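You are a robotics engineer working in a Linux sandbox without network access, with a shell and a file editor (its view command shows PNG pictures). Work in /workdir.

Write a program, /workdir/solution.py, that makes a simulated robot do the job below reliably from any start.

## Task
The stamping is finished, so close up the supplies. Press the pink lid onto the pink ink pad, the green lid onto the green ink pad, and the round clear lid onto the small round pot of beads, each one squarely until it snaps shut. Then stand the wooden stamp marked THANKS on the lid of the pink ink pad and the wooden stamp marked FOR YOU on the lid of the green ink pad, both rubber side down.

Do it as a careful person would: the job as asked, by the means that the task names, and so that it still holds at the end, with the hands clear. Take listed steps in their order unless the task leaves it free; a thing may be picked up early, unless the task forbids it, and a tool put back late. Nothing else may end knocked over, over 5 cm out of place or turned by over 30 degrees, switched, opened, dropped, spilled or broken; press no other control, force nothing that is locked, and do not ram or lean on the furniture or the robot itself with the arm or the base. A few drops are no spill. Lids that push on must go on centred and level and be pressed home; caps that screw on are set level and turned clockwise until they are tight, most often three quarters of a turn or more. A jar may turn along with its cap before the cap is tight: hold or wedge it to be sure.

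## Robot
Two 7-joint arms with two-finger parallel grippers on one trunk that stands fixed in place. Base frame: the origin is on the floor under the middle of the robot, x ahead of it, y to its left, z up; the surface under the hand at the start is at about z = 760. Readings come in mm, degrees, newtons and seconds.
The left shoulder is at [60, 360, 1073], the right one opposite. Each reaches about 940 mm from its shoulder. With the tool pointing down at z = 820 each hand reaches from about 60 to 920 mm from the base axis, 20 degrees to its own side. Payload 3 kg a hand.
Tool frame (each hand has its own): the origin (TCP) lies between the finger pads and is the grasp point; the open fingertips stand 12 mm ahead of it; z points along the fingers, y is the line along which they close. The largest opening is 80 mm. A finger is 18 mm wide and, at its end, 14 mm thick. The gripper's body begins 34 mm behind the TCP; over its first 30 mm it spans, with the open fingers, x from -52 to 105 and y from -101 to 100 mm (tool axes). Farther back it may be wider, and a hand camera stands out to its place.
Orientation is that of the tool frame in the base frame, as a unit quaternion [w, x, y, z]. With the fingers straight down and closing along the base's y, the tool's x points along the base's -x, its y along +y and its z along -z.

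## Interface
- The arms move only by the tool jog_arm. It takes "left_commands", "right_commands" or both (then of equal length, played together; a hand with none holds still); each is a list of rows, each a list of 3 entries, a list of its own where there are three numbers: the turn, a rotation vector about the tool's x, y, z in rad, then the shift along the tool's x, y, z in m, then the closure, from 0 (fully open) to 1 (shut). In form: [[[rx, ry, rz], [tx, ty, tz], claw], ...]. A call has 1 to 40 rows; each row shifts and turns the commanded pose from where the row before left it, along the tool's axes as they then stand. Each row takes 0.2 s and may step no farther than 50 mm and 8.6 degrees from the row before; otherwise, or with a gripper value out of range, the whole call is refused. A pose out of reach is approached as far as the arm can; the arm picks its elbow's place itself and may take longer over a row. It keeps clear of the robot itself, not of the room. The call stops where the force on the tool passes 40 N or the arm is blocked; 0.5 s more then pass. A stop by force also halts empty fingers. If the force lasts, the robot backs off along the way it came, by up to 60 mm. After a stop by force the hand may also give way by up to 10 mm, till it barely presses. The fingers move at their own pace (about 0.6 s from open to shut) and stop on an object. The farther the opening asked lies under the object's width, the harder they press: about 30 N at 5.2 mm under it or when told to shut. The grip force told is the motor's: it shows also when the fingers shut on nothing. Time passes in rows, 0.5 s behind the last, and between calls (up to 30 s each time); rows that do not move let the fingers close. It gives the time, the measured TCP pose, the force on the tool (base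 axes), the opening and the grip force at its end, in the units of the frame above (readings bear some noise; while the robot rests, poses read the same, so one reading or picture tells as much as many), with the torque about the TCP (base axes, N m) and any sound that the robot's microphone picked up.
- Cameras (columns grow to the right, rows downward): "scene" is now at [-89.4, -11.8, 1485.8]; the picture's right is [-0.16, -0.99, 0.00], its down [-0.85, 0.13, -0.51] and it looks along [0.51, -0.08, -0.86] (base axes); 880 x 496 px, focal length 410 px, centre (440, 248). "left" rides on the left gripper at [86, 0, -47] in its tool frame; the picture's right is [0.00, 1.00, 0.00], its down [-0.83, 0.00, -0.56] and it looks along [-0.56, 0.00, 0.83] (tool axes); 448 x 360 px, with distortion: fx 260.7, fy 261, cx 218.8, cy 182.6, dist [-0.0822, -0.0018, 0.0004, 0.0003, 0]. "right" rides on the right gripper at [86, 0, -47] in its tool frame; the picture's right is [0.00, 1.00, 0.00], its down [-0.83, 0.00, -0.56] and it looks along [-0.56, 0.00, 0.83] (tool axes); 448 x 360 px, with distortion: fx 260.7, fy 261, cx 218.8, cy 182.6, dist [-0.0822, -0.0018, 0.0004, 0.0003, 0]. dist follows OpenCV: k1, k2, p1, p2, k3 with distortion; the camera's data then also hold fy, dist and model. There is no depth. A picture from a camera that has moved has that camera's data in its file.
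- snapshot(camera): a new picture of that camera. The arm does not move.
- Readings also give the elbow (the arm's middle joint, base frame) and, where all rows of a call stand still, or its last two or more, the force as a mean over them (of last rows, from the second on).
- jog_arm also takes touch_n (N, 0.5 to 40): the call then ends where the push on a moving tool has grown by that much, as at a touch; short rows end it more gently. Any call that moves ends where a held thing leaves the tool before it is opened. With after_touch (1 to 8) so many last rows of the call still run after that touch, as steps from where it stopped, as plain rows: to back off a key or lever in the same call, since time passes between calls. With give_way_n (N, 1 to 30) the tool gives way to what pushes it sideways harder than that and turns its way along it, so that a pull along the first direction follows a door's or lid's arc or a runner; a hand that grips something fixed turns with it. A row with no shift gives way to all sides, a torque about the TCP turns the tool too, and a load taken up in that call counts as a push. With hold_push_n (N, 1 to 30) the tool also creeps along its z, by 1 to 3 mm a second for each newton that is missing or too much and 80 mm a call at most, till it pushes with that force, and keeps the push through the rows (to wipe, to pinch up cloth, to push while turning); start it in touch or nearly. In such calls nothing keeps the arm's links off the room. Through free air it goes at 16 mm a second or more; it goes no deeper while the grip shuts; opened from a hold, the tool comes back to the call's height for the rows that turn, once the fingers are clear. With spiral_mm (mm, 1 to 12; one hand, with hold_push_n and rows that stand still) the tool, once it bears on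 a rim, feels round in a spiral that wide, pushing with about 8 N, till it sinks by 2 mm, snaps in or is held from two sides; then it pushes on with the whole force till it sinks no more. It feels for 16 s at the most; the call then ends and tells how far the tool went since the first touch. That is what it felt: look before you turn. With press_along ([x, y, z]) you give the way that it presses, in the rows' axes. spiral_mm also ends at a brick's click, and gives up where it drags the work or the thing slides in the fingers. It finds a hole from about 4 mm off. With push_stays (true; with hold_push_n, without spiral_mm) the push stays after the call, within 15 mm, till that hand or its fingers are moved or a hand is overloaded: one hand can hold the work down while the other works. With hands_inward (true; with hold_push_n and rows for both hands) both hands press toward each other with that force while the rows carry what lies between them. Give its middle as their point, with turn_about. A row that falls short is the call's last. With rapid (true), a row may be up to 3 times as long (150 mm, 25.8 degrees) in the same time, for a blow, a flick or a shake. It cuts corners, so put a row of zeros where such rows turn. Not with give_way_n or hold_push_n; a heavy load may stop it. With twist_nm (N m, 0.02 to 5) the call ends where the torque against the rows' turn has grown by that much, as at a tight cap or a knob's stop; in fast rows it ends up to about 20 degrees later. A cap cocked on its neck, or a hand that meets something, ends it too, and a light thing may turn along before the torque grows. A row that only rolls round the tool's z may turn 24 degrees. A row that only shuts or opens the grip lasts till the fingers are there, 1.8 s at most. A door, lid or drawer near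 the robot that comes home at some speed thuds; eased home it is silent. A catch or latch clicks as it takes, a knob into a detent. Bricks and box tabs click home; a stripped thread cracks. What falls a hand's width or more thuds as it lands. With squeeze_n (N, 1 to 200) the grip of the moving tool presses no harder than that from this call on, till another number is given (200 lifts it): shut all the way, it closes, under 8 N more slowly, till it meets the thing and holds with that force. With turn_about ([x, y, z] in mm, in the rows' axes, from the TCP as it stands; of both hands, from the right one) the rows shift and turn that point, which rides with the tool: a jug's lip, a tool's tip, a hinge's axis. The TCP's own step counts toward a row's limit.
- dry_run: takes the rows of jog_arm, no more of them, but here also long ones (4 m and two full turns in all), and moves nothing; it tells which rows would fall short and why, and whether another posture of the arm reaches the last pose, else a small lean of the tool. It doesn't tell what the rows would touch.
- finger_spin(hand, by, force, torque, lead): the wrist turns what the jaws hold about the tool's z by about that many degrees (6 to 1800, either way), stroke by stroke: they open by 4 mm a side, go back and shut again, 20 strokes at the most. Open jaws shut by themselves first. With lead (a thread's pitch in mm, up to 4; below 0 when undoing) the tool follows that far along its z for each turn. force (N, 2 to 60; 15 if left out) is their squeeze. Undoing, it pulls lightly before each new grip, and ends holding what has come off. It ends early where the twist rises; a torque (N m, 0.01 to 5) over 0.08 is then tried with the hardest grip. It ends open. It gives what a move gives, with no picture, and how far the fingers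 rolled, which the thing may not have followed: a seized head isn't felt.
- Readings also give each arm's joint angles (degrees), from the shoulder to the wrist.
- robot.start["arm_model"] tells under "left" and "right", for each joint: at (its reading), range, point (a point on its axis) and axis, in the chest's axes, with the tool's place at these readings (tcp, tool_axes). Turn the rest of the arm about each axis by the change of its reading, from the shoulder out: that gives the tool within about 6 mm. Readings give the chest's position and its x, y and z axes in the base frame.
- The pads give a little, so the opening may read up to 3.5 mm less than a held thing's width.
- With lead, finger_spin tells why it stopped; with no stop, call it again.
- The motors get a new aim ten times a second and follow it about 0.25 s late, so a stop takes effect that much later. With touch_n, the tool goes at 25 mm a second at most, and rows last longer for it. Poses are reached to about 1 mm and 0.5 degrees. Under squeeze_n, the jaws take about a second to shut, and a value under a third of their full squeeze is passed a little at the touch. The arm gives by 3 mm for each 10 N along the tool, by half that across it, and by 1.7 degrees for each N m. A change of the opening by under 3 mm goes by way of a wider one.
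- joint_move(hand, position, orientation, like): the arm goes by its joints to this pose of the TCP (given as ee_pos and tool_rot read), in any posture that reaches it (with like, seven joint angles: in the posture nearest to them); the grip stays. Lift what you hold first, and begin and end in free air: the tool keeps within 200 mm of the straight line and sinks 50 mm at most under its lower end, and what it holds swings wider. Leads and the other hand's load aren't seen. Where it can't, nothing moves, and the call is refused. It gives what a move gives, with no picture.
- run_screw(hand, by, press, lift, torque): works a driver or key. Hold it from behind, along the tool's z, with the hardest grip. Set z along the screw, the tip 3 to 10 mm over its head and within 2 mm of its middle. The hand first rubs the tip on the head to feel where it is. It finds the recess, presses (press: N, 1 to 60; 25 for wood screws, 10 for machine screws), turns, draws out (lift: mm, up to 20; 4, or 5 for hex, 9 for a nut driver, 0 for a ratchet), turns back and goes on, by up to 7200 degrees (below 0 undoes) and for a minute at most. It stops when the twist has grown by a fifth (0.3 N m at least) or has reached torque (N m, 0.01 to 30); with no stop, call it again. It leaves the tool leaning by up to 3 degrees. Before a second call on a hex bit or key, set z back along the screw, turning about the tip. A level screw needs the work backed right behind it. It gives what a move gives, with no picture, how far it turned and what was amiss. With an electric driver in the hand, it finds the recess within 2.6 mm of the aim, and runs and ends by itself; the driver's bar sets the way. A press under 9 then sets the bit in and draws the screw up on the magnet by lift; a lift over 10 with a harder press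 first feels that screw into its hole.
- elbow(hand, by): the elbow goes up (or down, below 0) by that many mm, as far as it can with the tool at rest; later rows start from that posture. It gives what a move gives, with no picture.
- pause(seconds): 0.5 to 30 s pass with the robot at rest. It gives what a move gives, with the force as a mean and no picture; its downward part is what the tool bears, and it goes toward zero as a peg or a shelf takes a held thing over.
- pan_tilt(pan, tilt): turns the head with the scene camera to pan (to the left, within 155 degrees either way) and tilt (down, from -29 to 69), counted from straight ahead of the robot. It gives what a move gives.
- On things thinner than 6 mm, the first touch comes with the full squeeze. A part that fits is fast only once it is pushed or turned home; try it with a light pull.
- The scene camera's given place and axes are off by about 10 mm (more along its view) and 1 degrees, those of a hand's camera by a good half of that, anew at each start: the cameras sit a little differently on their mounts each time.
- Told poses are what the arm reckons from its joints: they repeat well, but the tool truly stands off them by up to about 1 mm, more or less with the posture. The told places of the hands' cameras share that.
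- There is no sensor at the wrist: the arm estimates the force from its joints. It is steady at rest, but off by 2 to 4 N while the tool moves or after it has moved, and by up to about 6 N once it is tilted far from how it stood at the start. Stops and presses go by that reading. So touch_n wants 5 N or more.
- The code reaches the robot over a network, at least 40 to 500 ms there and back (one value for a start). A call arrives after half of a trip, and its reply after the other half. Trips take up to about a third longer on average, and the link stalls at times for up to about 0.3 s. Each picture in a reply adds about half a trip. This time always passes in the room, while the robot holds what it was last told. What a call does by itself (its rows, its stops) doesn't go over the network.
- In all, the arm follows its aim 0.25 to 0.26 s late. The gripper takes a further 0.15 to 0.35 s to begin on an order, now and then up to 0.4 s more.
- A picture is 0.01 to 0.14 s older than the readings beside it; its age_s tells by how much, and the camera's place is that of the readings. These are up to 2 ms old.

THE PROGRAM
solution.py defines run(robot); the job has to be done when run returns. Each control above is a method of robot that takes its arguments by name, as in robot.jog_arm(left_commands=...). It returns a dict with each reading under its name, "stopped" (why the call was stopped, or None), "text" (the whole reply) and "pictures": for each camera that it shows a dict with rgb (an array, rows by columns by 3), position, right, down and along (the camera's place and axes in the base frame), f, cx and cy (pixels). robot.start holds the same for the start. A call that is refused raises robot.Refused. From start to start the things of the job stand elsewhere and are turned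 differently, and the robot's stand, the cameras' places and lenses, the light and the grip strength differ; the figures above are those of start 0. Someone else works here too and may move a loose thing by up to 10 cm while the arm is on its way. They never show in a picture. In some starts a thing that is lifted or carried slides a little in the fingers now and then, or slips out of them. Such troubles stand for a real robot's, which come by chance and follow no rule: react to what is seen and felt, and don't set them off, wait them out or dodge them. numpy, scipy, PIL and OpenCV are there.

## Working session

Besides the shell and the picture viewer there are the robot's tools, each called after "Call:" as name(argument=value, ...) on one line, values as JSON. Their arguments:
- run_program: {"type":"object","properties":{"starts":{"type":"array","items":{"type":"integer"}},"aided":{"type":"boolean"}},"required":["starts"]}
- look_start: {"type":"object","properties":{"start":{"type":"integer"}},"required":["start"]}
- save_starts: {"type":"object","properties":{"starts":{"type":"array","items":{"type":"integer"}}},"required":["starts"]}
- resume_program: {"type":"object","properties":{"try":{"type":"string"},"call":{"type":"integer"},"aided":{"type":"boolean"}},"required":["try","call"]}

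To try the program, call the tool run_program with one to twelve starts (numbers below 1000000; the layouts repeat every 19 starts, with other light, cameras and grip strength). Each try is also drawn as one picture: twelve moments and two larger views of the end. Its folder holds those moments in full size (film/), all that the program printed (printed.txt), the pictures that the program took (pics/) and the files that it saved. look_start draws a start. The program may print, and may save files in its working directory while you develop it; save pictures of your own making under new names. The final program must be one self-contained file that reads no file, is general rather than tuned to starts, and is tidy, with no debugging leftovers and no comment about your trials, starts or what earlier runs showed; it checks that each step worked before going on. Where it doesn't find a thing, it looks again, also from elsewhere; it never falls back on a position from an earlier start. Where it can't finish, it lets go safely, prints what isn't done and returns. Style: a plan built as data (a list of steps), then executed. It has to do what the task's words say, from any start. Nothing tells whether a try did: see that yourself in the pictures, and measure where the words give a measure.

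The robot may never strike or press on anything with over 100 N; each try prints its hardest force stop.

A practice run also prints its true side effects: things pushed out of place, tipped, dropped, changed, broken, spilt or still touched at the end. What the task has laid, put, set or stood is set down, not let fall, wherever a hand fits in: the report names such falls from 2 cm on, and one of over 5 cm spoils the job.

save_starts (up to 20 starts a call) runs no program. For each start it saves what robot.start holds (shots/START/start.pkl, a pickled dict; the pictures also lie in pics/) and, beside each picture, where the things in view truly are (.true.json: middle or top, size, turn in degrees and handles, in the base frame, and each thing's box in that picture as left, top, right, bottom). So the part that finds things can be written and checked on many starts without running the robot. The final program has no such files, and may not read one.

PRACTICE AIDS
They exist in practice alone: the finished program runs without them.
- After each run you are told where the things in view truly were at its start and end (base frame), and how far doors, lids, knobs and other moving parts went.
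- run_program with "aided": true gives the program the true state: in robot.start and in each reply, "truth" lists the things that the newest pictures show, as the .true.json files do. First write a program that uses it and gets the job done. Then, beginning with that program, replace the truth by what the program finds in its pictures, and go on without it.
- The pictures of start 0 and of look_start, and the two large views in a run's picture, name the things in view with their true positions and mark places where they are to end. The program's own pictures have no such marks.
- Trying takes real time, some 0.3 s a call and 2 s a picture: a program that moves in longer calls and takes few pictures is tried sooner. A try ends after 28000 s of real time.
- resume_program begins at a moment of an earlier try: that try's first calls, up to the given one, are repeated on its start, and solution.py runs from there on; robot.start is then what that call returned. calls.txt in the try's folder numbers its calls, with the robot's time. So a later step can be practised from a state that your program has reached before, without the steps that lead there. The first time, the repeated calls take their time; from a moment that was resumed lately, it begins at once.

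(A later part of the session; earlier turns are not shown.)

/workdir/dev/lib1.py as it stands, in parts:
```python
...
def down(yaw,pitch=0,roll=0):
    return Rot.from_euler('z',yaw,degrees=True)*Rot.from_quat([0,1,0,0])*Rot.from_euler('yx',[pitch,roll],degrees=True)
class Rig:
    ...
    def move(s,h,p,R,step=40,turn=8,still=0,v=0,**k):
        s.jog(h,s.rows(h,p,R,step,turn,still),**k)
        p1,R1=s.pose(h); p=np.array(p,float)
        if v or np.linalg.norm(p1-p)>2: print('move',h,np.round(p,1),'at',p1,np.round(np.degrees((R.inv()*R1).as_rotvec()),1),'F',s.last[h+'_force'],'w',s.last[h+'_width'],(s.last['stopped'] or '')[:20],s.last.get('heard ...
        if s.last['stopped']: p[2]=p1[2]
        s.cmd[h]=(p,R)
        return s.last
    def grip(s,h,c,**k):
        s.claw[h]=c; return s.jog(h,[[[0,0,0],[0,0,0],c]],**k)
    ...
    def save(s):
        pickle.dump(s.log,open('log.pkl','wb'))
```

Call:
run_program(starts=[0], aided=true)

```text
start 0: the program ran to its end; ended at 135 s after 90 calls; force stops 1, the hardest at 40 N; side effects: none; picture: runs/004_start0/film.png
truly, at the start (base frame, mm): ink pad middle [621.0, -133.0, 767.0], turned 100.0 degrees; ink pad middle [557.0, -291.0, 767.0], turned -139.0 degrees; bead pot middle [577.0, 336.0, 773.0], turned -51.0 degrees; rubber stamp middle [421.0, -357.0, 773.0], turned -92.0 degrees; ink pad lid middle [480.0, 100.0, 764.0], turned -90.0 degrees; rubber stamp middle [434.0, -245.0, 773.0], turned 161.0 degrees; ink pad lid middle [480.0, -60.0, 764.0], turned -90.0 degrees; bone folder middle [779.0, 193.0, 768.0], turned -148.0 degrees; ball stylus middle [809.0, 168.0, 770.0], turned -164.0 degrees; powdered tag middle [705.0, -325.0, 761.0], turned -85.0 degrees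; tape runner middle [885.0, 122.0, 773.0], turned 6.0 degrees; grid pad middle [820.0, 302.0, 762.0], turned -90.0 degrees; heat tile middle [750.0, -460.0, 763.0], turned -90.0 degrees; bead pot lid middle [477.0, 250.0, 763.0], turned -90.0 degrees; paper piercer middle [832.0, 334.0, 770.0], turned -64.0 degrees; finished gift middle [896.0, 258.0, 782.0], turned -132.0 degrees
truly, at the end (base frame, mm): ink pad middle [621.0, -135.0, 767.0], turned 100.0 degrees; ink pad middle [548.0, -282.0, 767.0], turned -139.0 degrees; bead pot middle [579.0, 336.0, 773.0], turned -51.0 degrees; rubber stamp middle [421.0, -357.0, 773.0], turned -92.0 degrees; ink pad lid middle [621.0, -135.0, 773.0], turned -80.0 degrees; rubber stamp middle [434.0, -245.0, 773.0], turned 161.0 degrees; ink pad lid middle [548.0, -282.0, 773.0], turned -139.0 degrees; bead pot lid middle [576.0, 336.0, 784.0], turned -90.0 degrees; flowered gift box lid middle [739.0, 388.0, 784.0], turned to -0.0 degrees (shut 0.0, open 135.0); flowered gift box middle [741.0, 388.0, 774.0], turned -79.0 degrees; ribbon middle [800.0, 437.0, 771.0], its own corners [[770.0, 452.0, 776.0], [770.0, 452.0, 767.0], [781.0, 407.0, 767.0], [780.0, 407.0, 776.0]], 13% lying open; bone folder middle [779.0, 193.0, 768.0], turned -148.0 degrees; peach ribbon spool middle [802.0, 437.0, 771.0], turned -90.0 degrees; grid pad middle [820.0, 302.0, 762.0], turned -90.0 degrees; paper piercer middle [832.0, 334.0, 770.0], turned -64.0 degrees; ball stylus middle [809.0, 168.0, 770.0], turned -164.0 degrees
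truly, parts that move: flowered gift box lid turns from 0 (shut) to 135 (open) degrees: -0 at the start, -0 to -0 on the way, -0 at the end; top small drawer cabinet drawer slides from 0 (shut) to 315 (open) mm: 0 at the start, 0 to 0 on the way, 0 at the end; second small drawer cabinet drawer slides from 0 (shut) to 315 (open) mm: 0 at the start, 0 to 0 on the way, 0 at the end
d', [577.0, 340.0, 789.0], -90.0, 1)]
off 3 [('bead pot', [579.0, 336.0, 773.0], -51.0, 0), ('bead pot lid', [576.0, 340.0, 794.0], -90.0, 0)]
move left [579. 339. 787.] at [579.1 339.7 798.4] [ 0.  -0.2 -0.1] F [1.7, 1.1, 0.5] w 61.5 stopped in row 7 (le None
[('bead pot', [579.0, 336.0, 773.0], -51.0, 0), ('bead pot lid', [576.0, 340.0, 790.0], -90.0, 0)]
move left [579. 339. 779.] at [579.7 339.4 798.1] [ 0.3 -0.2  0.1] F [0.8, 1.1, 3.7] w 61.5 stopped in row 7 (le None
[('bead pot', [579.0, 336.0, 773.0], -51.0, 0), ('bead pot lid', [577.0, 339.0, 789.0], -90.0, 1)]
off 2 [('bead pot', [579.0, 336.0, 773.0], -52.0, 0), ('bead pot lid', [576.0, 339.0, 793.0], -90.0, 0)]
move left [579. 338. 787.] at [579.9 338.4 798.2] [0.1 0.1 0. ] F [0.8, 1.2, 0.8] w 61.5 stopped in row 6 (le None
[('bead pot', [580.0, 336.0, 773.0], -52.0, 0), ('bead pot lid', [577.0, 339.0, 790.0], -90.0, 0)]
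move left [579. 338. 779.] at [579.7 338.5 798. ] [ 0.3 -0.1  0.2] F [-0.8, -0.2, 3.7] w 61.5 stopped in row 6 (le None
[('bead pot', [579.0, 336.0, 773.0], -52.0, 0), ('bead pot lid', [576.0, 339.0, 789.0], -90.0, 1)]
off 1 [('bead pot', [579.0, 336.0, 773.0], -52.0, 0), ('bead pot lid', [576.0, 338.0, 794.0], -90.0, 0)]
move left [579. 337. 787.] at [579.3 337.3 798. ] [ 0.1 -0.1  0.2] F [0.9, 0.1, 1.9] w 61.5 stopped in row 6 (le None
[('bead pot', [580.0, 336.0, 773.0], -52.0, 0), ('bead pot lid', [576.0, 338.0, 789.0], -90.0, 0)]
move left [579. 337. 779.] at [579.8 337.2 797. ] [ 0.3 -0.1  0.3] F [1.7, -0.6, 2.9] w 61.5 stopped in row 8 (le None
[('bead pot', [580.0, 336.0, 773.0], -51.0, 0), ('bead pot lid', [577.0, 337.0, 789.0], -90.0, 1)]
off 0 [('bead pot', [579.0, 336.0, 773.0], -51.0, 0), ('bead pot lid', [576.0, 337.0, 794.0], -90.0, 1)]
move left [579. 336. 787.] at [579.1 336.3 797.4] [ 0.2 -0.1  0.3] F [1.4, 0.1, 1.9] w 61.5 stopped in row 6 (le None
[('bead pot', [579.0, 336.0, 773.0], -52.0, 0), ('bead pot lid', [576.0, 336.0, 789.0], -90.0, 1)]
move left [579. 336. 779.] at [579.9 335.7 792.7] [-0.3 -0.3  0.3] F [0.8, -1.3, 2.4] w 61.5 stopped in row 11 (l snap
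[('bead pot', [579.0, 336.0, 773.0], -52.0, 0), ('bead pot lid', [577.0, 336.0, 785.0], -90.0, 0)]
open [('bead pot', [579.0, 336.0, 773.0], -51.0, 0), ('bead pot lid', [576.0, 336.0, 784.0], -90.0, 0)]
move left [579. 336. 850.] at [579.  336.6 849.1] [-0.1  0.1  0. ] F [0.4, 0.7, -0.5] w 79.5  None
up [('bead pot', [579.0, 336.0, 773.0], -51.0, 0), ('bead pot lid', [576.0, 336.0, 784.0], -90.0, 0)]
```

```bash
cd /workdir; d=$(ls -d runs/* | tail -1); head -c 7000 $d/printed.txt
```

```text
{'stopped': None, 'text': 'right hand would fall short: row 11, 12, 13, 14, 15, 16, 17 (row 11: the arm would meet the other arm; short by 38.0 mm and 0.0 degrees; no clear posture reaches the last pose from here)', 'right hand would fall short': 'row 11, 12, 13, 14, 15, 16, 17 (row 11: the arm would meet the other arm; short by 38.0 mm and 0.0 degrees; no clear posture reaches the last pose from here)', 'pictures': {}}
{'stopped': None, 'text': 'every row is in reach', 'every row is in reach': '', 'pictures': {}}
{'stopped': None, 'text': 'right hand would fall short: row 21, 22 (row 21: joint 7 at its end (1 is at the shoulder); short by 3.0 mm and 3.0 degrees; another posture of the arm reaches the last pose)', 'right hand would fall short': 'row 21, 22 (row 21: joint 7 at its end (1 is at the shoulder); short by 3.0 mm and 3.0 degrees; another posture of the arm reaches the last pose)', 'pictures': {}}
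off 7 [('ink pad', [621.0, -133.0, 767.0], 100.0, 0), ('ink pad lid', [623.0, -140.0, 783.0], -80.0, 0)]
move right [ 622.2 -139.9  776. ] at [ 623.1 -139.   786. ] [-0.  0.  0.] F [-0.3, -0.2, 1.6] w 59.2 stopped in row 8 (ri None
[('ink pad', [621.0, -133.0, 767.0], 100.0, 0), ('ink pad lid', [623.0, -139.0, 778.0], -80.0, 0)]
move right [ 622.2 -139.9  768. ] at [ 623.2 -139.8  783.4] [ 0.1 -0.1  0. ] F [-0.2, 0.2, 3.1] w 59.2 stopped in row 10 (r None
[('ink pad', [621.0, -133.0, 767.0], 100.0, 0), ('ink pad lid', [623.0, -140.0, 775.0], -80.0, 4)]
off 5 [('ink pad', [621.0, -133.0, 767.0], 100.0, 0), ('ink pad lid', [623.0, -138.0, 784.0], -80.0, 3)]
move right [ 621.9 -137.9  776. ] at [ 621.9 -137.3  783.5] [ 0.1 -0.1  0. ] F [0.3, 0.1, 0.5] w 59.2 stopped in row 9 (ri None
[('ink pad', [621.0, -133.0, 767.0], 100.0, 0), ('ink pad lid', [622.0, -138.0, 776.0], -80.0, 3)]
move right [ 621.9 -137.9  768. ] at [ 622.8 -137.5  783.3] [ 0.1 -0.1  0. ] F [-0.4, 0.0, 2.5] w 59.2 stopped in row 9 (ri None
[('ink pad', [621.0, -133.0, 767.0], 100.0, 0), ('ink pad lid', [623.0, -138.0, 775.0], -80.0, 3)]
off 4 [('ink pad', [621.0, -133.0, 767.0], 100.0, 0), ('ink pad lid', [622.0, -137.0, 783.0], -80.0, 3)]
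move right [ 621.7 -136.9  776. ] at [ 622.  -136.6  783.3] [ 0.1 -0.1  0. ] F [-1.4, 0.4, 0.0] w 59.2 stopped in row 9 (ri None
[('ink pad', [621.0, -133.0, 767.0], 100.0, 0), ('ink pad lid', [622.0, -137.0, 776.0], -80.0, 3)]
move right [ 621.7 -136.9  768. ] at [ 622.6 -135.9  781.2] [0.2 0.  0. ] F [-0.9, -0.5, 0.4] w 59.5 stopped in row 9 (ri None
[('ink pad', [622.0, -133.0, 767.0], 100.0, 0), ('ink pad lid', [623.0, -136.0, 773.0], -80.0, 1)]
off 3 [('ink pad', [622.0, -133.0, 767.0], 100.0, 0), ('ink pad lid', [623.0, -136.0, 783.0], -80.0, 1)]
move right [ 622.5 -136.   776. ] at [ 622.7 -135.2  782.4] [ 0.1 -0.1  0. ] F [-0.1, 0.4, 0.8] w 59.5 stopped in row 9 (ri None
[('ink pad', [622.0, -133.0, 767.0], 100.0, 0), ('ink pad lid', [623.0, -136.0, 775.0], -80.0, 1)]
move right [ 622.5 -136.   768. ] at [ 623.6 -135.7  780.9] [-0.1  0.2  0.2] F [1.0, 0.8, 1.4] w 59.5 stopped in row 10 (r None
[('ink pad', [622.0, -133.0, 767.0], 100.0, 0), ('ink pad lid', [624.0, -136.0, 773.0], -80.0, 0)]
off 2 [('ink pad', [621.0, -133.0, 767.0], 100.0, 0), ('ink pad lid', [622.0, -134.0, 783.0], -80.0, 0)]
move right [ 621.3 -135.   776. ] at [ 621.6 -134.8  782.4] [-0.   0.2  0.2] F [-0.3, 0.0, 0.5] w 59.5 stopped in row 9 (ri None
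[('ink pad', [621.0, -135.0, 767.0], 100.0, 0), ('ink pad lid', [622.0, -135.0, 775.0], -80.0, 0)]
move right [ 621.3 -135.   768. ] at [ 622.3 -134.4  781. ] [-0.   0.3  0.2] F [-0.9, 0.4, 1.3] w 59.5 stopped in row 9 (ri snap
[('ink pad', [622.0, -135.0, 767.0], 100.0, 0), ('ink pad lid', [622.0, -135.0, 773.0], -80.0, 0)]
open [('ink pad', [621.0, -135.0, 767.0], 100.0, 0), ('ink pad lid', [621.0, -135.0, 773.0], -80.0, 0)]
move right [ 621.3 -135.   850. ] at [ 621.2 -135.6  849. ] [-0.   0.3  0.2] F [-0.4, 0.5, -2.6] w 80.0  None
up [('ink pad', [621.0, -135.0, 767.0], 100.0, 0), ('ink pad lid', [621.0, -135.0, 773.0], -80.0, 0)]
off 7 [('ink pad', [557.0, -291.0, 767.0], -139.0, 0), ('ink pad lid', [552.0, -285.0, 784.0], -139.0, 0)]
move right [ 552.4 -285.7  776. ] at [ 552.8 -285.3  786.2] [ 0.2  0.1 -0.3] F [-1.3, -0.3, 0.5] w 59.2 stopped in row 6 (ri None
[('ink pad', [557.0, -291.0, 767.0], -139.0, 0), ('ink pad lid', [553.0, -285.0, 778.0], -139.0, 0)]
move right [ 552.4 -285.7  768. ] at [ 553.  -285.2  786. ] [ 0.5 -0.1  0. ] F [-1.4, -0.1, 2.8] w 59.2 stopped in row 8 (ri None
[('ink pad', [557.0, -291.0, 767.0], -139.0, 0), ('ink pad lid', [553.0, -285.0, 778.0], -139.0, 1)]
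off 5 [('ink pad', [557.0, -291.0, 767.0], -139.0, 0), ('ink pad lid', [554.0, -287.0, 783.0], -139.0, 0)]
move right [ 553.7 -287.2  776. ] at [ 554.5 -287.3  786.2] [ 0.1 -0.1  0.1] F [0.0, 1.5, 0.4] w 59.2 stopped in row 7 (ri None
[('ink pad', [558.0, -291.0, 767.0], -139.0, 0), ('ink pad lid', [554.0, -287.0, 778.0], -139.0, 0)]
move right [ 553.7 -287.2  768. ] at [ 554.4 -286.7  785.6] [ 0.8 -0.2  0.3] F [-0.5, 1.6, 4.2] w 59.2 stopped in row 9 (ri None
[('ink pad', [558.0, -291.0, 767.0], -139.0, 0), ('ink pad lid', [554.0, -287.0, 777.0], -139.0, 1)]
off 4 [('ink pad', [558.0, -291.0, 767.0], -139.0, 0), ('ink pad lid', [555.0, -288.0, 783.0], -139.0, 0)]
move right [ 555.4 -288.   776. ] at [ 556.2 -287.7  781.4] [ 0.1 -0.2 -0.2] F [-0.1, -0.1, 0.9] w 59.2 stopped in row 9 (ri None
[('ink pad', [558.0, -291.0, 767.0], -139.0, 0), ('ink pad lid', [556.0, -288.0, 773.0], -139.0, 0)]
move right [ 555.4 -288.   768. ] at [ 556.2 -287.5  781.3] [-0.  -0.3 -0.2] F [-0.5, 0.0, 2.7] w 59.2 stopped in row 7 (ri None
[('ink pad', [558.0, -291.0, 767.0], -139.0, 0), ('ink pad lid', [556.0, -288.0, 773.0], -139.0, 0)]
off 3 [('ink pad', [557.0, -291.0, 767.0], -139.0, 0), ('ink pad lid', [555.0, -289.0, 783.0], -139.0, 0)]
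move right [ 555.  -288.7  776. ] at [ 555.5 -288.7  782.7] [ 0.1 -0.2 -0.2] F [0.1, 1.1, 0.0] w 59.2 stopped in row 8 (ri None
[('ink pad', [557.0, -291.0, 767.0], -139.0, 0), ('ink pad lid', [555.0, -289.0, 775.0], -139.0, 0)]
move right [ 555.  -288.7  768. ] at [ 556.  -289.   781.4] [-0.  -0.3 -0.2] F [0.3, 0.7, 0.5] w 59.2 stopped in row 8 (ri snap
[('ink pad', [556.0, -289.0, 767.0], -139.0, 0), ('ink pad lid', [556.0, -289.0, 773.0], -139.0, 0)]
open [('ink pad', [548.0, -282.0, 767.0], -139.0, 0), ('ink pad lid', [548.0, -282.0, 773.0], -139.0, 0)]
move right [ 555.  -288.7  850. ] at [ 554.7 -288.7  849.4] [-0.  -0.3 -0.2] F [0.2, -0.4, -0.3] w 80.0  None
up [('ink pad', [548.0, -282.0, 767.0], -139.0, 0), ('ink pad lid', [548.0, -282.0, 773.0], -139.0, 0)]
off 7 [('bead pot', [577.0, 336.0, 773.0], -51.0, 0), ('bead pot lid', [574.0, 343.0, 794.0], -90.0, 0)]
move left [577. 343. 787.] at [576.7 343.1 798.3] [0. 0. 0.] F [-0.2, 0.6, 0.1] w 61.5 stopped in row 7 (le None
[('bead pot', [578.0, 336.0, 773.0], -51.0, 0), ('bead pot lid', [574.0, 343.0, 789.0], -90.0, 0)]
move left [577. 343. 779.] at [578.  343.  798.1] [0.2 0.  0
```

```bash
cd /workdir; d=$(ls -d runs/* | tail -1); tail -c +6700 $d/printed.txt | head -c 1900; echo; grep -n -i -v -E "jog_arm$|dry_run$" $d/calls.txt
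```

```text
0, 343.0, 794.0], -90.0, 0)]
move left [577. 343. 787.] at [576.7 343.1 798.3] [0. 0. 0.] F [-0.2, 0.6, 0.1] w 61.5 stopped in row 7 (le None
[('bead pot', [578.0, 336.0, 773.0], -51.0, 0), ('bead pot lid', [574.0, 343.0, 789.0], -90.0, 0)]
move left [577. 343. 779.] at [578.  343.  798.1] [0.2 0.  0.1] F [-0.4, -0.2, 2.0] w 61.5 stopped in row 8 (le None
[('bead pot', [578.0, 336.0, 773.0], -51.0, 0), ('bead pot lid', [575.0, 343.0, 789.0], -90.0, 0)]
off 5 [('bead pot', [578.0, 336.0, 773.0], -51.0, 0), ('bead pot lid', [575.0, 342.0, 793.0], -90.0, 0)]
move left [578. 341. 787.] at [578.6 341.4 798.1] [0.2 0.  0.1] F [0.4, -0.1, 0.0] w 61.5 stopped in row 6 (le None
[('bead pot', [578.0, 336.0, 773.0], -51.0, 0), ('bead pot lid', [575.0, 342.0, 789.0], -90.0, 0)]
move left [578. 341. 779.] at [578.3 341.3 798. ] [ 0.3 -0.3  0.3] F [0.6, 0.1, 2.5] w 61.5 stopped in row 8 (le None
[('bead pot', [579.0, 335.0, 773.0], -51.0, 0), ('bead pot lid', [575.0, 342.0, 789.0], -90.0, 1)]
off 4 [('bead pot', [579.0, 335.0, 773.0], -51.0, 0), ('bead pot lid', [575.0, 339.0, 794.0], -90.0, 0)]
move left [579. 339. 787.] at [579.7 338.9 798.3] [0.  0.  0.2] F [0.5, 0.4, -0.5] w 61.5 stopped in row 6 (le None
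[('bead pot', [579.0, 335.0, 773.0], -51.0, 0), ('bead pot lid', [576.0, 339.0, 790.0], -90.0, 0)]
move left [579. 339. 779.] at [579.8 339.8 797.8] [ 0.5 -0.1  0.5] F [1.6, -0.3, 2.4] w 61.5 stopped in row 7 (le None
[('bead pot', [579.0, 336.0, 773.0], -51.0, 0), ('bead pot lid', [577.0, 340.0, 789.0], -90.0, 1)]
off 3 [('bead pot', [579.0, 336.0, 773.0], -51.0, 0), ('bead pot lid', [576.0, 340.0, 794.0], -90.0, 0)]
move left [579. 339. 787.] at [579.1 339.7 798.4] [ 0.  -0.2 -0.1] F [1.7, 1.1, 0.5] w 61.5 stopped in row 7 (le None
[('bead pot', [579.0, 336.0, 773.0], -51.0, 0), ('bead pot lid', [576.0, 340.0, 790.0], -90.0, 0)]
move left [579. 339. 779.] at [579.7 339.4 798
```

View /workdir/runs/004_start0/film.png

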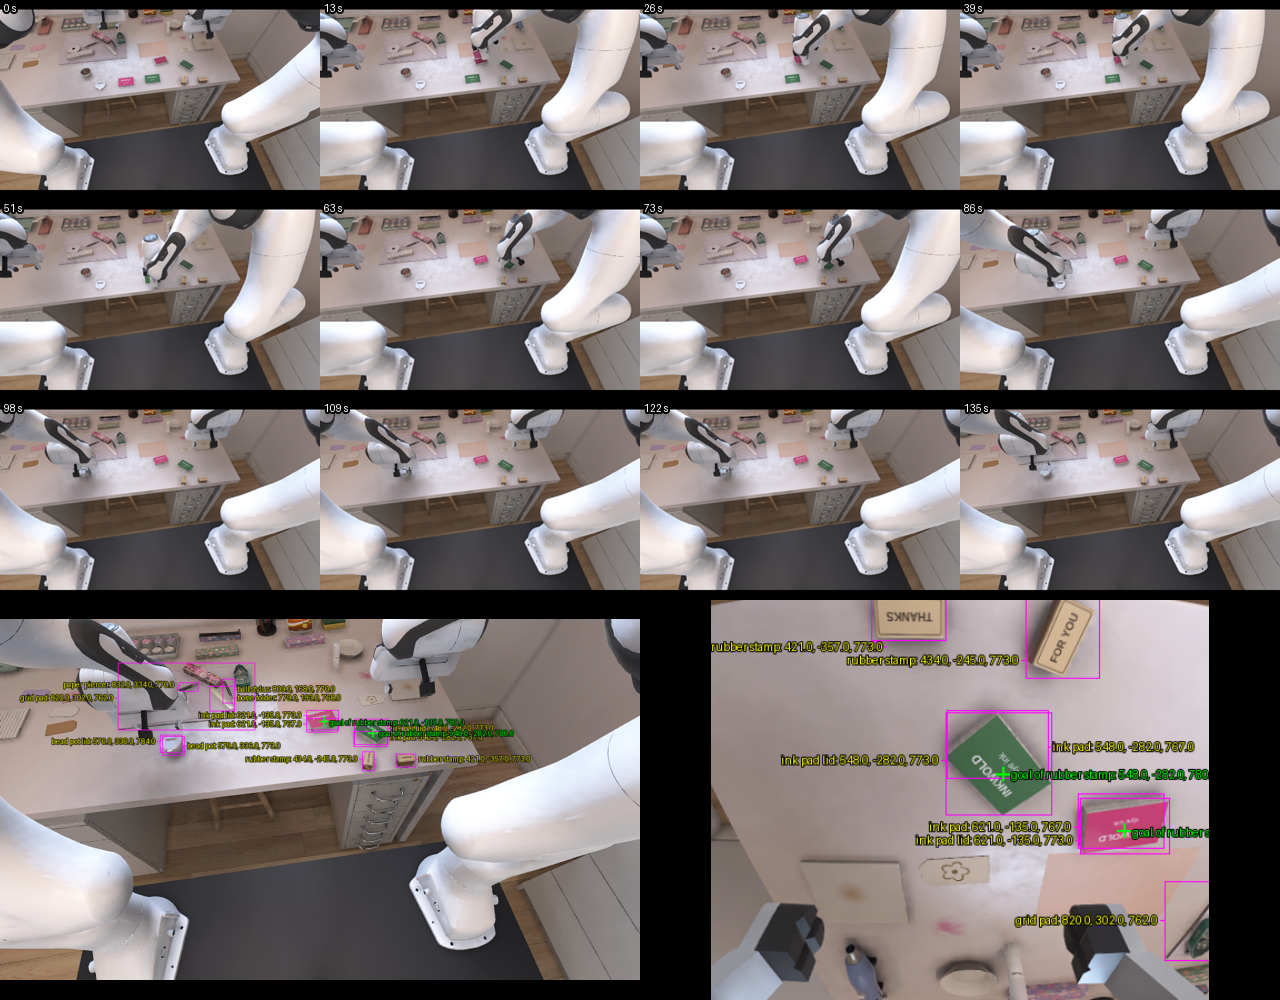

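```bash
cd /workdir; cat dev/lib1.py - > solution.py <<'EOF'
def run(robot):
    g=Rig(robot)
    T={}
    def snap(h,tag):
        g.last=robot.pause(seconds=0.5)
        r=g.snap(h,tag)
        for o in r['truth']:
            if 'centre' in o and any(k in o['name'] for k in ('ink','bead','stamp')):
                l=T.setdefault(o['name'],[])
                l[:]=[q for q in l if np.hypot(q['centre'][0]-o['centre'][0],q['centre'][1]-o['centre'][1])>20 and 'bead' not in o['name']]+[o]
    def view(h,xy,yaw,H,obl=18,pitch=0,side=0):
        R=down(yaw,pitch); d=np.array([np.cos(np.radians(yaw)),np.sin(np.radians(yaw))])
        c=np.array([*(np.array(xy[:2])-d*H*np.tan(np.radians(obl))+side*np.array([-d[1],d[0]])),760+H])
        g.move(h,c-R.apply([86,0,-47]),R)
    def park(h): g.move(h,[480,520*(1 if h=='left' else -1),980],down(0))
    robot.pan_tilt(pan=0,tilt=50)
    view('left',(580,430),0,330,0,34);view('right',(580,-140),0,330,0,34);snap('left','survey');snap('right','survey')
    view('right',(580,-430),0,330,0,34);view('left',(580,140),0,330,0,34);snap('left','survey');snap('right','survey')
    park('left');park('right');snap('scene','scene')
    for h,s in (('right',1),('left',-1)):
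        lids=sorted(T['ink pad lid'],key=lambda o:o['centre'][1]*s); pads=sorted(T['ink pad'],key=lambda o:o['centre'][1]*s)
        c=lids[0]['centre']
        for yaw,H,obl,pitch,side in ((-30*s,140,25,0,0),(30*s,220,20,0,50),(30*s,160,5,25,0),(90*s,125,35,0,-20),(150*s,140,25,0,0)):
            view(h,c,yaw,H,obl,pitch,side); snap(h,'cal')
        for yaw in (80*s,0): view(h,pads[0]['centre'],yaw,140,22); snap(h,'pad')
        if h=='right':
            for o in list(T['rubber stamp']):
                view(h,o['centre'],0,150,20); snap(h,'stamp')
            park(h)
    h='left'
    for yaw in (0,-80):
        view(h,T['bead pot'][0]['centre'],yaw,140,18); snap(h,'pot')
        view(h,T['bead pot lid'][0]['centre'],yaw,130,20); snap(h,'clear')
    a=np.array(T['bead pot lid'][0]['centre'][:2])+[2.7,0]
    y0=-135 if int(robot.start['left_ee_pos'][0])%2 else -40
    g.move(h,[*a,830],down(y0));g.move(h,[*a,779],down(y0));g.move(h,[*a,773],down(y0))
    g.grip(h,1);snap(h,'grip')
    g.move(h,[*a,820],down(y0))
    for yaw in (-135,-90,-20):
        view(h,T['bead pot'][0]['centre'],yaw,108,17); snap(h,'held')
    g.save()
EOF
```

```text
(no output)
```

Call:
run_program(starts=[1,2,3,5,9,10,12,13], aided=true)

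```text
start 1: the program ran to its end; ended at 138 s after 94 calls; force stops 0; side effects: pearl pot/cap is still touched; picture: runs/005_start1/film.png
truly, at the start (base frame, mm): ink pad middle [631.0, 72.0, 767.0], turned 76.0 degrees; ink pad middle [581.0, -132.0, 767.0], turned 172.0 degrees; bead pot middle [568.0, 277.0, 773.0], turned 141.0 degrees; rubber stamp middle [459.0, -288.0, 773.0], turned 11.0 degrees; ink pad lid middle [480.0, 50.0, 764.0], turned -90.0 degrees; rubber stamp middle [595.0, -413.0, 773.0], turned 9.0 degrees; ink pad lid middle [480.0, -110.0, 764.0], turned -90.0 degrees; bead pot lid middle [477.0, 200.0, 763.0], turned -90.0 degrees; powdered tag middle [705.0, -375.0, 761.0], turned -85.0 degrees; peach paper sheet middle [745.0, -150.0, 760.0], its own corners [[667.0, -48.0, 761.0], [675.0, -258.0, 760.0], [823.0, -252.0, 760.0], [815.0, -42.0, 760.0]], 100% lying open; bone folder middle [779.0, 144.0, 768.0], turned -148.0 degrees; glue stick middle [890.0, -280.0, 808.0], turned -90.0 degrees; ball stylus middle [809.0, 118.0, 770.0], turned -164.0 degrees; flowered gift box lid middle [739.0, 338.0, 784.0], turned to -0.0 degrees (shut 0.0, open 135.0); flowered gift box middle [741.0, 338.0, 774.0], turned -79.0 degrees; heat tile middle [750.0, -510.0, 763.0], turned -90.0 degrees
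truly, at the end (base frame, mm): ink pad middle [631.0, 72.0, 767.0], turned 76.0 degrees; ink pad middle [581.0, -132.0, 767.0], turned 172.0 degrees; bead pot middle [568.0, 277.0, 773.0], turned 141.0 degrees; rubber stamp middle [459.0, -288.0, 773.0], turned 11.0 degrees; ink pad lid middle [480.0, 50.0, 764.0], turned -90.0 degrees; rubber stamp middle [595.0, -413.0, 773.0], turned 9.0 degrees; ink pad lid middle [480.0, -110.0, 764.0], turned -90.0 degrees; bead pot lid middle [615.0, 258.0, 812.0], turned -70.0 degrees; flowered gift box lid middle [739.0, 338.0, 784.0], turned to -0.0 degrees (shut 0.0, open 135.0); flowered gift box middle [741.0, 338.0, 774.0], turned -79.0 degrees; bone folder middle [779.0, 144.0, 768.0], turned -148.0 degrees; grid pad middle [820.0, 252.0, 762.0], turned -90.0 degrees; paper piercer middle [832.0, 284.0, 770.0], turned -64.0 degrees; peach ribbon spool middle [802.0, 387.0, 771.0], turned -90.0 degrees; ball stylus middle [809.0, 118.0, 770.0], turned -164.0 degrees; finished gift middle [896.0, 208.0, 782.0], turned -132.0 degrees
truly, parts that move: flowered gift box lid turns from 0 (shut) to 135 (open) degrees: -0 at the start, -0 to -0 on the way, -0 at the end; top small drawer cabinet drawer slides from 0 (shut) to 315 (open) mm: 0 at the start, 0 to 0 on the way, 0 at the end
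move left [497.9  60.4 853. ] at [498.3  58.3 852.5] [0.2 0.1 0.1] F [-0.5, 2.1, 0.4] w 79.9  None

start 2: the program ran to its end; ended at 140 s after 94 calls; force stops 1, the hardest at 40 N; side effects: pearl pot/cap is still touched; picture: runs/005_start2/film.png
truly, at the start (base frame, mm): ink pad middle [634.0, 42.0, 767.0], turned -19.0 degrees; ink pad middle [539.0, -295.0, 767.0], turned 29.0 degrees; bead pot middle [673.0, 160.0, 773.0], turned -47.0 degrees; rubber stamp middle [682.0, -374.0, 773.0], turned 169.0 degrees; ink pad lid middle [530.0, 0.0, 764.0], turned -90.0 degrees; rubber stamp middle [664.0, -252.0, 773.0], turned -176.0 degrees; ink pad lid middle [530.0, -160.0, 764.0], turned -90.0 degrees; bead pot lid middle [527.0, 150.0, 763.0], turned -90.0 degrees; flowered gift box lid middle [789.0, 287.0, 784.0], turned to -0.0 degrees (shut 0.0, open 135.0); flowered gift box middle [791.0, 288.0, 774.0], turned -79.0 degrees; bone folder middle [829.0, 93.0, 768.0], turned -148.0 degrees; grid pad middle [870.0, 202.0, 762.0], turned -90.0 degrees; ball stylus middle [859.0, 68.0, 770.0], turned -164.0 degrees; paper piercer middle [882.0, 234.0, 770.0], turned -64.0 degrees; ribbon middle [850.0, 337.0, 771.0], its own corners [[820.0, 352.0, 776.0], [820.0, 352.0, 767.0], [831.0, 307.0, 767.0], [830.0, 307.0, 776.0]], 13% lying open; peach ribbon spool middle [852.0, 337.0, 771.0], turned -90.0 degrees
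truly, at the end (base frame, mm): ink pad middle [634.0, 42.0, 767.0], turned -19.0 degrees; ink pad middle [539.0, -295.0, 767.0], turned 29.0 degrees; bead pot middle [673.0, 160.0, 773.0], turned -47.0 degrees; rubber stamp middle [682.0, -374.0, 773.0], turned 169.0 degrees; ink pad lid middle [530.0, 0.0, 764.0], turned -90.0 degrees; rubber stamp middle [664.0, -252.0, 773.0], turned -176.0 degrees; ink pad lid middle [530.0, -160.0, 764.0], turned -90.0 degrees; bead pot lid middle [721.0, 142.0, 812.0], turned -70.0 degrees; bone folder middle [829.0, 93.0, 768.0], turned -148.0 degrees; flowered gift box lid middle [789.0, 287.0, 784.0], turned to -0.0 degrees (shut 0.0, open 135.0); ball stylus middle [859.0, 68.0, 770.0], turned -164.0 degrees; flowered gift box middle [791.0, 288.0, 774.0], turned -79.0 degrees; grid pad middle [870.0, 202.0, 762.0], turned -90.0 degrees; paper piercer middle [882.0, 234.0, 770.0], turned -64.0 degrees; finished gift middle [946.0, 158.0, 782.0], turned -132.0 degrees; peach ribbon spool middle [852.0, 337.0, 771.0], turned -90.0 degrees
truly, parts that move: flowered gift box lid turns from 0 (shut) to 135 (open) degrees: -0 at the start, -0 to -0 on the way, -0 at the end; top small drawer cabinet drawer slides from 0 (shut) to 315 (open) mm: 0 at the start, 0 to 0 on the way, 0 at the end; lilac gift box lid turns from 0 (shut) to 135 (open) degrees: -0 at the start, -0 to -0 on the way, -0 at the end

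start 3: the program ran to its end; ended at 115 s after 94 calls; force stops 0; side effects: pearl pot/cap is still touched; picture: runs/005_start3/film.png
truly, at the start (base frame, mm): ink pad middle [599.0, 228.0, 767.0], turned 145.0 degrees; ink pad middle [448.0, -191.0, 767.0], turned -73.0 degrees; bead pot middle [557.0, 416.0, 773.0], turned -35.0 degrees; rubber stamp middle [579.0, -158.0, 773.0], turned 110.0 degrees; ink pad lid middle [480.0, 100.0, 764.0], turned -90.0 degrees; rubber stamp middle [567.0, -293.0, 773.0], turned -167.0 degrees; ink pad lid middle [480.0, -60.0, 764.0], turned -90.0 degrees; bead pot lid middle [477.0, 250.0, 763.0], turned -90.0 degrees; peach paper sheet middle [745.0, -100.0, 760.0], its own corners [[667.0, 2.0, 761.0], [675.0, -208.0, 760.0], [823.0, -202.0, 760.0], [815.0, 8.0, 760.0]], 100% lying open; flowered gift box lid middle [739.0, 388.0, 784.0], turned to -0.0 degrees (shut 0.0, open 135.0); powdered tag middle [705.0, -325.0, 761.0], turned -85.0 degrees; glue stick middle [890.0, -230.0, 808.0], turned -90.0 degrees; flowered gift box middle [741.0, 388.0, 774.0], turned -79.0 degrees; bone folder middle [779.0, 194.0, 768.0], turned -148.0 degrees; ribbon middle [800.0, 437.0, 771.0], its own corners [[770.0, 452.0, 776.0], [770.0, 452.0, 767.0], [781.0, 407.0, 767.0], [780.0, 407.0, 776.0]], 13% lying open; peach ribbon spool middle [802.0, 437.0, 771.0], turned -90.0 degrees
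truly, at the end (base frame, mm): ink pad middle [599.0, 228.0, 767.0], turned 145.0 degrees; ink pad middle [448.0, -191.0, 767.0], turned -73.0 degrees; bead pot middle [557.0, 416.0, 773.0], turned -35.0 degrees; rubber stamp middle [579.0, -158.0, 773.0], turned 110.0 degrees; ink pad lid middle [480.0, 100.0, 764.0], turned -90.0 degrees; rubber stamp middle [567.0, -293.0, 773.0], turned -167.0 degrees; ink pad lid middle [480.0, -60.0, 764.0], turned -90.0 degrees; bead pot lid middle [607.0, 395.0, 811.0], turned 25.0 degrees; flowered gift box lid middle [739.0, 388.0, 784.0], turned to -0.0 degrees (shut 0.0, open 135.0); flowered gift box middle [741.0, 388.0, 774.0], turned -79.0 degrees; peach ribbon spool middle [802.0, 437.0, 771.0], turned -90.0 degrees; grid pad middle [820.0, 302.0, 762.0], turned -90.0 degrees; paper piercer middle [832.0, 334.0, 770.0], turned -64.0 degrees; bone folder middle [779.0, 194.0, 768.0], turned -148.0 degrees; ball stylus middle [809.0, 168.0, 770.0], turned -164.0 degrees; finished gift middle [896.0, 258.0, 782.0], turned -132.0 degrees
truly, parts that move: flowered gift box lid turns from 0 (shut) to 135 (open) degrees: -0 at the start, -0 to -0 on the way, -0 at the end; top small drawer cabinet drawer slides from 0 (shut) to 315 (open) mm: 0 at the start, 0 to 0 on the way, 0 at the end

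start 5: the program ran to its end; ended at 122 s after 94 calls; force stops 0; side effects: pearl pot/cap is still touched; picture: runs/005_start5/film.png
truly, at the start (base frame, mm): ink pad middle [526.0, 124.0, 767.0], turned -82.0 degrees; ink pad middle [545.0, -10.0, 767.0], turned 171.0 degrees; bead pot middle [580.0, 273.0, 773.0], turned 15.0 degrees; rubber stamp middle [515.0, -381.0, 773.0], turned -18.0 degrees; ink pad lid middle [430.0, 100.0, 764.0], turned -90.0 degrees; rubber stamp middle [575.0, -285.0, 773.0], turned 63.0 degrees; ink pad lid middle [430.0, -60.0, 764.0], turned -90.0 degrees; powdered tag middle [655.0, -325.0, 761.0], turned -85.0 degrees; heat tile middle [700.0, -460.0, 763.0], turned -90.0 degrees; peach paper sheet middle [695.0, -100.0, 760.0], its own corners [[617.0, 2.0, 761.0], [625.0, -208.0, 760.0], [773.0, -202.0, 760.0], [765.0, 8.0, 760.0]], 100% lying open; glue stick middle [840.0, -230.0, 808.0], turned -90.0 degrees; bead pot lid middle [427.0, 250.0, 763.0], turned -90.0 degrees; flowered gift box lid middle [689.0, 388.0, 784.0], turned to -0.0 degrees (shut 0.0, open 135.0); bone folder middle [729.0, 194.0, 768.0], turned -148.0 degrees; flowered gift box middle [691.0, 388.0, 774.0], turned -79.0 degrees; ball stylus middle [759.0, 168.0, 770.0], turned -164.0 degrees
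truly, at the end (base frame, mm): ink pad middle [526.0, 124.0, 767.0], turned -82.0 degrees; ink pad middle [545.0, -10.0, 767.0], turned 171.0 degrees; bead pot middle [580.0, 273.0, 773.0], turned 15.0 degrees; rubber stamp middle [515.0, -381.0, 773.0], turned -18.0 degrees; ink pad lid middle [430.0, 100.0, 764.0], turned -90.0 degrees; rubber stamp middle [575.0, -285.0, 773.0], turned 63.0 degrees; ink pad lid middle [430.0, -60.0, 764.0], turned -90.0 degrees; bead pot lid middle [627.0, 254.0, 811.0], turned -70.0 degrees; bone folder middle [729.0, 194.0, 768.0], turned -148.0 degrees; flowered gift box lid middle [689.0, 388.0, 784.0], turned to -0.0 degrees (shut 0.0, open 135.0); flowered gift box middle [691.0, 388.0, 774.0], turned -79.0 degrees; grid pad middle [770.0, 302.0, 762.0], turned -90.0 degrees; ball stylus middle [759.0, 168.0, 770.0], turned -164.0 degrees; paper piercer middle [782.0, 334.0, 770.0], turned -64.0 degrees; finished gift middle [846.0, 258.0, 782.0], turned -132.0 degrees; peach ribbon spool middle [752.0, 437.0, 771.0], turned -90.0 degrees
truly, parts that move: flowered gift box lid turns from 0 (shut) to 135 (open) degrees: -0 at the start, -0 to -0 on the way, -0 at the end; top small drawer cabinet drawer slides from 0 (shut) to 315 (open) mm: 0 at the start, 0 to 0 on the way, 0 at the end

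start 9: the program ran to its end; ended at 146 s after 94 calls; force stops 0; side effects: pearl pot/cap is still touched; picture: runs/005_start9/film.png
truly, at the start (base frame, mm): ink pad middle [576.0, 15.0, 767.0], turned -34.0 degrees; ink pad middle [547.0, -270.0, 767.0], turned 110.0 degrees; bead pot middle [586.0, 171.0, 773.0], turned -109.0 degrees; rubber stamp middle [634.0, -292.0, 773.0], turned -130.0 degrees; ink pad lid middle [480.0, 0.0, 764.0], turned -90.0 degrees; rubber stamp middle [515.0, -515.0, 773.0], turned -108.0 degrees; ink pad lid middle [480.0, -160.0, 764.0], turned -90.0 degrees; bead pot lid middle [477.0, 150.0, 763.0], turned -90.0 degrees; bone folder middle [779.0, 93.0, 768.0], turned -148.0 degrees; flowered gift box lid middle [739.0, 288.0, 784.0], turned to -0.0 degrees (shut 0.0, open 135.0); powdered tag middle [705.0, -425.0, 761.0], turned -85.0 degrees; ball stylus middle [809.0, 68.0, 770.0], turned -164.0 degrees; flowered gift box middle [741.0, 288.0, 774.0], turned -79.0 degrees; grid pad middle [820.0, 202.0, 762.0], turned -90.0 degrees; paper piercer middle [832.0, 234.0, 770.0], turned -64.0 degrees; tape runner middle [885.0, 22.0, 773.0], turned 6.0 degrees
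truly, at the end (base frame, mm): ink pad middle [576.0, 15.0, 767.0], turned -34.0 degrees; ink pad middle [547.0, -270.0, 767.0], turned 110.0 degrees; bead pot middle [586.0, 171.0, 773.0], turned -109.0 degrees; rubber stamp middle [634.0, -292.0, 773.0], turned -130.0 degrees; ink pad lid middle [480.0, 0.0, 764.0], turned -90.0 degrees; rubber stamp middle [515.0, -515.0, 773.0], turned -108.0 degrees; ink pad lid middle [480.0, -160.0, 764.0], turned -90.0 degrees; bead pot lid middle [633.0, 152.0, 811.0], turned -70.0 degrees; bone folder middle [779.0, 93.0, 768.0], turned -148.0 degrees; flowered gift box lid middle [739.0, 288.0, 784.0], turned to -0.0 degrees (shut 0.0, open 135.0); flowered gift box middle [741.0, 288.0, 774.0], turned -79.0 degrees; grid pad middle [820.0, 202.0, 762.0], turned -90.0 degrees; ball stylus middle [809.0, 68.0, 770.0], turned -164.0 degrees; paper piercer middle [832.0, 234.0, 770.0], turned -64.0 degrees; ribbon middle [800.0, 337.0, 771.0], its own corners [[770.0, 352.0, 776.0], [770.0, 352.0, 767.0], [781.0, 307.0, 767.0], [780.0, 307.0, 776.0]], 13% lying open; peach ribbon spool middle [802.0, 337.0, 771.0], turned -90.0 degrees
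truly, parts that move: flowered gift box lid turns from 0 (shut) to 135 (open) degrees: -0 at the start, -0 to -0 on the way, -0 at the end; top small drawer cabinet drawer slides from 0 (shut) to 315 (open) mm: 0 at the start, 0 to 0 on the way, 0 at the end

start 10: the program ran to its end; ended at 114 s after 94 calls; force stops 1, the hardest at 40 N; side effects: pearl pot/cap is still touched; picture: runs/005_start10/film.png
truly, at the start (base frame, mm): ink pad middle [578.0, 74.0, 767.0], turned 150.0 degrees; ink pad middle [615.0, -296.0, 767.0], turned -96.0 degrees; bead pot middle [614.0, 360.0, 773.0], turned 109.0 degrees; rubber stamp middle [415.0, -238.0, 773.0], turned -90.0 degrees; ink pad lid middle [480.0, 50.0, 764.0], turned -90.0 degrees; rubber stamp middle [424.0, -464.0, 773.0], turned -44.0 degrees; ink pad lid middle [480.0, -110.0, 764.0], turned -90.0 degrees; bead pot lid middle [477.0, 200.0, 763.0], turned -90.0 degrees; bone folder middle [779.0, 143.0, 768.0], turned -148.0 degrees; flowered gift box lid middle [739.0, 338.0, 784.0], turned to -0.0 degrees (shut 0.0, open 135.0); powdered tag middle [705.0, -375.0, 761.0], turned -85.0 degrees; ball stylus middle [809.0, 118.0, 770.0], turned -164.0 degrees; flowered gift box middle [741.0, 338.0, 774.0], turned -79.0 degrees; grid pad middle [820.0, 252.0, 762.0], turned -90.0 degrees; paper piercer middle [832.0, 284.0, 770.0], turned -64.0 degrees; peach paper sheet middle [745.0, -150.0, 760.0], its own corners [[667.0, -48.0, 761.0], [675.0, -258.0, 760.0], [823.0, -253.0, 760.0], [815.0, -43.0, 760.0]], 100% lying open
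truly, at the end (base frame, mm): ink pad middle [578.0, 74.0, 767.0], turned 150.0 degrees; ink pad middle [615.0, -296.0, 767.0], turned -96.0 degrees; bead pot middle [614.0, 360.0, 773.0], turned 109.0 degrees; rubber stamp middle [415.0, -238.0, 773.0], turned -90.0 degrees; ink pad lid middle [480.0, 50.0, 764.0], turned -90.0 degrees; rubber stamp middle [424.0, -464.0, 773.0], turned -44.0 degrees; ink pad lid middle [480.0, -110.0, 764.0], turned -90.0 degrees; bead pot lid middle [661.0, 341.0, 809.0], turned -71.0 degrees; flowered gift box lid middle [739.0, 338.0, 784.0], turned to -0.0 degrees (shut 0.0, open 135.0); flowered gift box middle [741.0, 338.0, 774.0], turned -79.0 degrees; ribbon middle [800.0, 387.0, 771.0], its own corners [[770.0, 402.0, 776.0], [770.0, 402.0, 767.0], [781.0, 357.0, 767.0], [780.0, 357.0, 776.0]], 13% lying open; peach ribbon spool middle [802.0, 387.0, 771.0], turned -90.0 degrees; grid pad middle [820.0, 252.0, 762.0], turned -90.0 degrees; paper piercer middle [832.0, 284.0, 770.0], turned -64.0 degrees; bone folder middle [779.0, 143.0, 768.0], turned -148.0 degrees; ball stylus middle [809.0, 118.0, 770.0], turned -164.0 degrees
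truly, parts that move: flowered gift box lid turns from 0 (shut) to 135 (open) degrees: -0 at the start, -0 to -0 on the way, -0 at the end; top small drawer cabinet drawer slides from 0 (shut) to 315 (open) mm: 0 at the start, 0 to 0 on the way, 0 at the end

start 12: the program ran to its end; ended at 132 s after 94 calls; force stops 0; side effects: pearl pot/cap is still touched; picture: runs/005_start12/film.png
truly, at the start (base frame, mm): ink pad middle [578.0, 133.0, 767.0], turned -82.0 degrees; ink pad middle [548.0, -4.0, 767.0], turned 157.0 degrees; bead pot middle [556.0, 410.0, 773.0], turned 118.0 degrees; rubber stamp middle [551.0, -205.0, 773.0], turned -61.0 degrees; ink pad lid middle [430.0, 100.0, 764.0], turned -90.0 degrees; rubber stamp middle [415.0, -236.0, 773.0], turned 54.0 degrees; ink pad lid middle [430.0, -60.0, 764.0], turned -90.0 degrees; bead pot lid middle [427.0, 250.0, 763.0], turned -90.0 degrees; peach paper sheet middle [695.0, -100.0, 760.0], its own corners [[617.0, 2.0, 761.0], [625.0, -208.0, 760.0], [773.0, -202.0, 760.0], [765.0, 7.0, 760.0]], 100% lying open; powdered tag middle [655.0, -325.0, 761.0], turned -85.0 degrees; flowered gift box lid middle [689.0, 388.0, 784.0], turned to -0.0 degrees (shut 0.0, open 135.0); bone folder middle [729.0, 193.0, 768.0], turned -148.0 degrees; flowered gift box middle [691.0, 388.0, 774.0], turned -79.0 degrees; ball stylus middle [759.0, 168.0, 770.0], turned -164.0 degrees; grid pad middle [770.0, 302.0, 762.0], turned -90.0 degrees; glue stick middle [840.0, -230.0, 808.0], turned -90.0 degrees
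truly, at the end (base frame, mm): ink pad middle [578.0, 133.0, 767.0], turned -82.0 degrees; ink pad middle [548.0, -4.0, 767.0], turned 157.0 degrees; bead pot middle [556.0, 410.0, 773.0], turned 118.0 degrees; rubber stamp middle [551.0, -205.0, 773.0], turned -61.0 degrees; ink pad lid middle [430.0, 100.0, 764.0], turned -90.0 degrees; rubber stamp middle [415.0, -236.0, 773.0], turned 54.0 degrees; ink pad lid middle [430.0, -60.0, 764.0], turned -90.0 degrees; bead pot lid middle [603.0, 390.0, 812.0], turned -70.0 degrees; flowered gift box lid middle [689.0, 388.0, 784.0], turned to -0.0 degrees (shut 0.0, open 135.0); flowered gift box middle [691.0, 388.0, 774.0], turned -79.0 degrees; ribbon middle [750.0, 437.0, 771.0], its own corners [[720.0, 452.0, 776.0], [720.0, 452.0, 767.0], [731.0, 407.0, 767.0], [730.0, 407.0, 776.0]], 13% lying open; peach ribbon spool middle [752.0, 437.0, 771.0], turned -90.0 degrees; grid pad middle [770.0, 302.0, 762.0], turned -90.0 degrees; paper piercer middle [782.0, 334.0, 770.0], turned -64.0 degrees; bone folder middle [729.0, 193.0, 768.0], turned -148.0 degrees; ball stylus middle [759.0, 168.0, 770.0], turned -164.0 degrees
truly, parts that move: flowered gift box lid turns from 0 (shut) to 135 (open) degrees: -0 at the start, -0 to -0 on the way, -0 at the end

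start 13: the program ran to its end; ended at 123 s after 94 calls; force stops 1, the hardest at 40 N; side effects: pearl pot/cap is still touched; picture: runs/005_start13/film.png
truly, at the start (base frame, mm): ink pad middle [664.0, 289.0, 767.0], turned 79.0 degrees; ink pad middle [608.0, -322.0, 767.0], turned 158.0 degrees; bead pot middle [514.0, 403.0, 773.0], turned -84.0 degrees; rubber stamp middle [664.0, -168.0, 773.0], turned -6.0 degrees; ink pad lid middle [530.0, 50.0, 764.0], turned -90.0 degrees; rubber stamp middle [681.0, -226.0, 773.0], turned -118.0 degrees; ink pad lid middle [530.0, -110.0, 764.0], turned -90.0 degrees; bead pot lid middle [527.0, 200.0, 763.0], turned -90.0 degrees; peach paper sheet middle [795.0, -150.0, 760.0], its own corners [[717.0, -48.0, 761.0], [725.0, -258.0, 760.0], [873.0, -253.0, 760.0], [865.0, -43.0, 760.0]], 100% lying open; powdered tag middle [755.0, -375.0, 761.0], turned -85.0 degrees; flowered gift box lid middle [789.0, 337.0, 784.0], turned to -0.0 degrees (shut 0.0, open 135.0); flowered gift box middle [791.0, 338.0, 774.0], turned -79.0 degrees; glue stick middle [940.0, -280.0, 808.0], turned -90.0 degrees; bone folder middle [829.0, 143.0, 768.0], turned -148.0 degrees; grid pad middle [870.0, 252.0, 762.0], turned -90.0 degrees; ribbon middle [850.0, 387.0, 771.0], its own corners [[820.0, 402.0, 776.0], [820.0, 402.0, 767.0], [831.0, 357.0, 767.0], [830.0, 357.0, 776.0]], 13% lying open
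truly, at the end (base frame, mm): ink pad middle [664.0, 289.0, 767.0], turned 79.0 degrees; ink pad middle [608.0, -322.0, 767.0], turned 158.0 degrees; bead pot middle [514.0, 403.0, 773.0], turned -84.0 degrees; rubber stamp middle [664.0, -168.0, 773.0], turned -6.0 degrees; ink pad lid middle [530.0, 50.0, 764.0], turned -90.0 degrees; rubber stamp middle [681.0, -226.0, 773.0], turned -118.0 degrees; ink pad lid middle [530.0, -110.0, 764.0], turned -90.0 degrees; bead pot lid middle [561.0, 384.0, 812.0], turned -70.0 degrees; flowered gift box lid middle [789.0, 337.0, 784.0], turned to -0.0 degrees (shut 0.0, open 135.0); flowered gift box middle [791.0, 338.0, 774.0], turned -79.0 degrees; peach ribbon spool middle [852.0, 387.0, 771.0], turned -90.0 degrees; grid pad middle [870.0, 252.0, 762.0], turned -90.0 degrees; paper piercer middle [882.0, 284.0, 770.0], turned -64.0 degrees; bone folder middle [829.0, 143.0, 768.0], turned -148.0 degrees; powdered tag middle [755.0, -375.0, 761.0], turned -85.0 degrees; heat tile middle [800.0, -510.0, 763.0], turned -90.0 degrees
truly, parts that move: flowered gift box lid turns from 0 (shut) to 135 (open) degrees: -0 at the start, -0 to -0 on the way, -0 at the end; top small drawer cabinet drawer slides from 0 (shut) to 315 (open) mm: 0 at the start, 0 to 0 on the way, 0 at the end
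```

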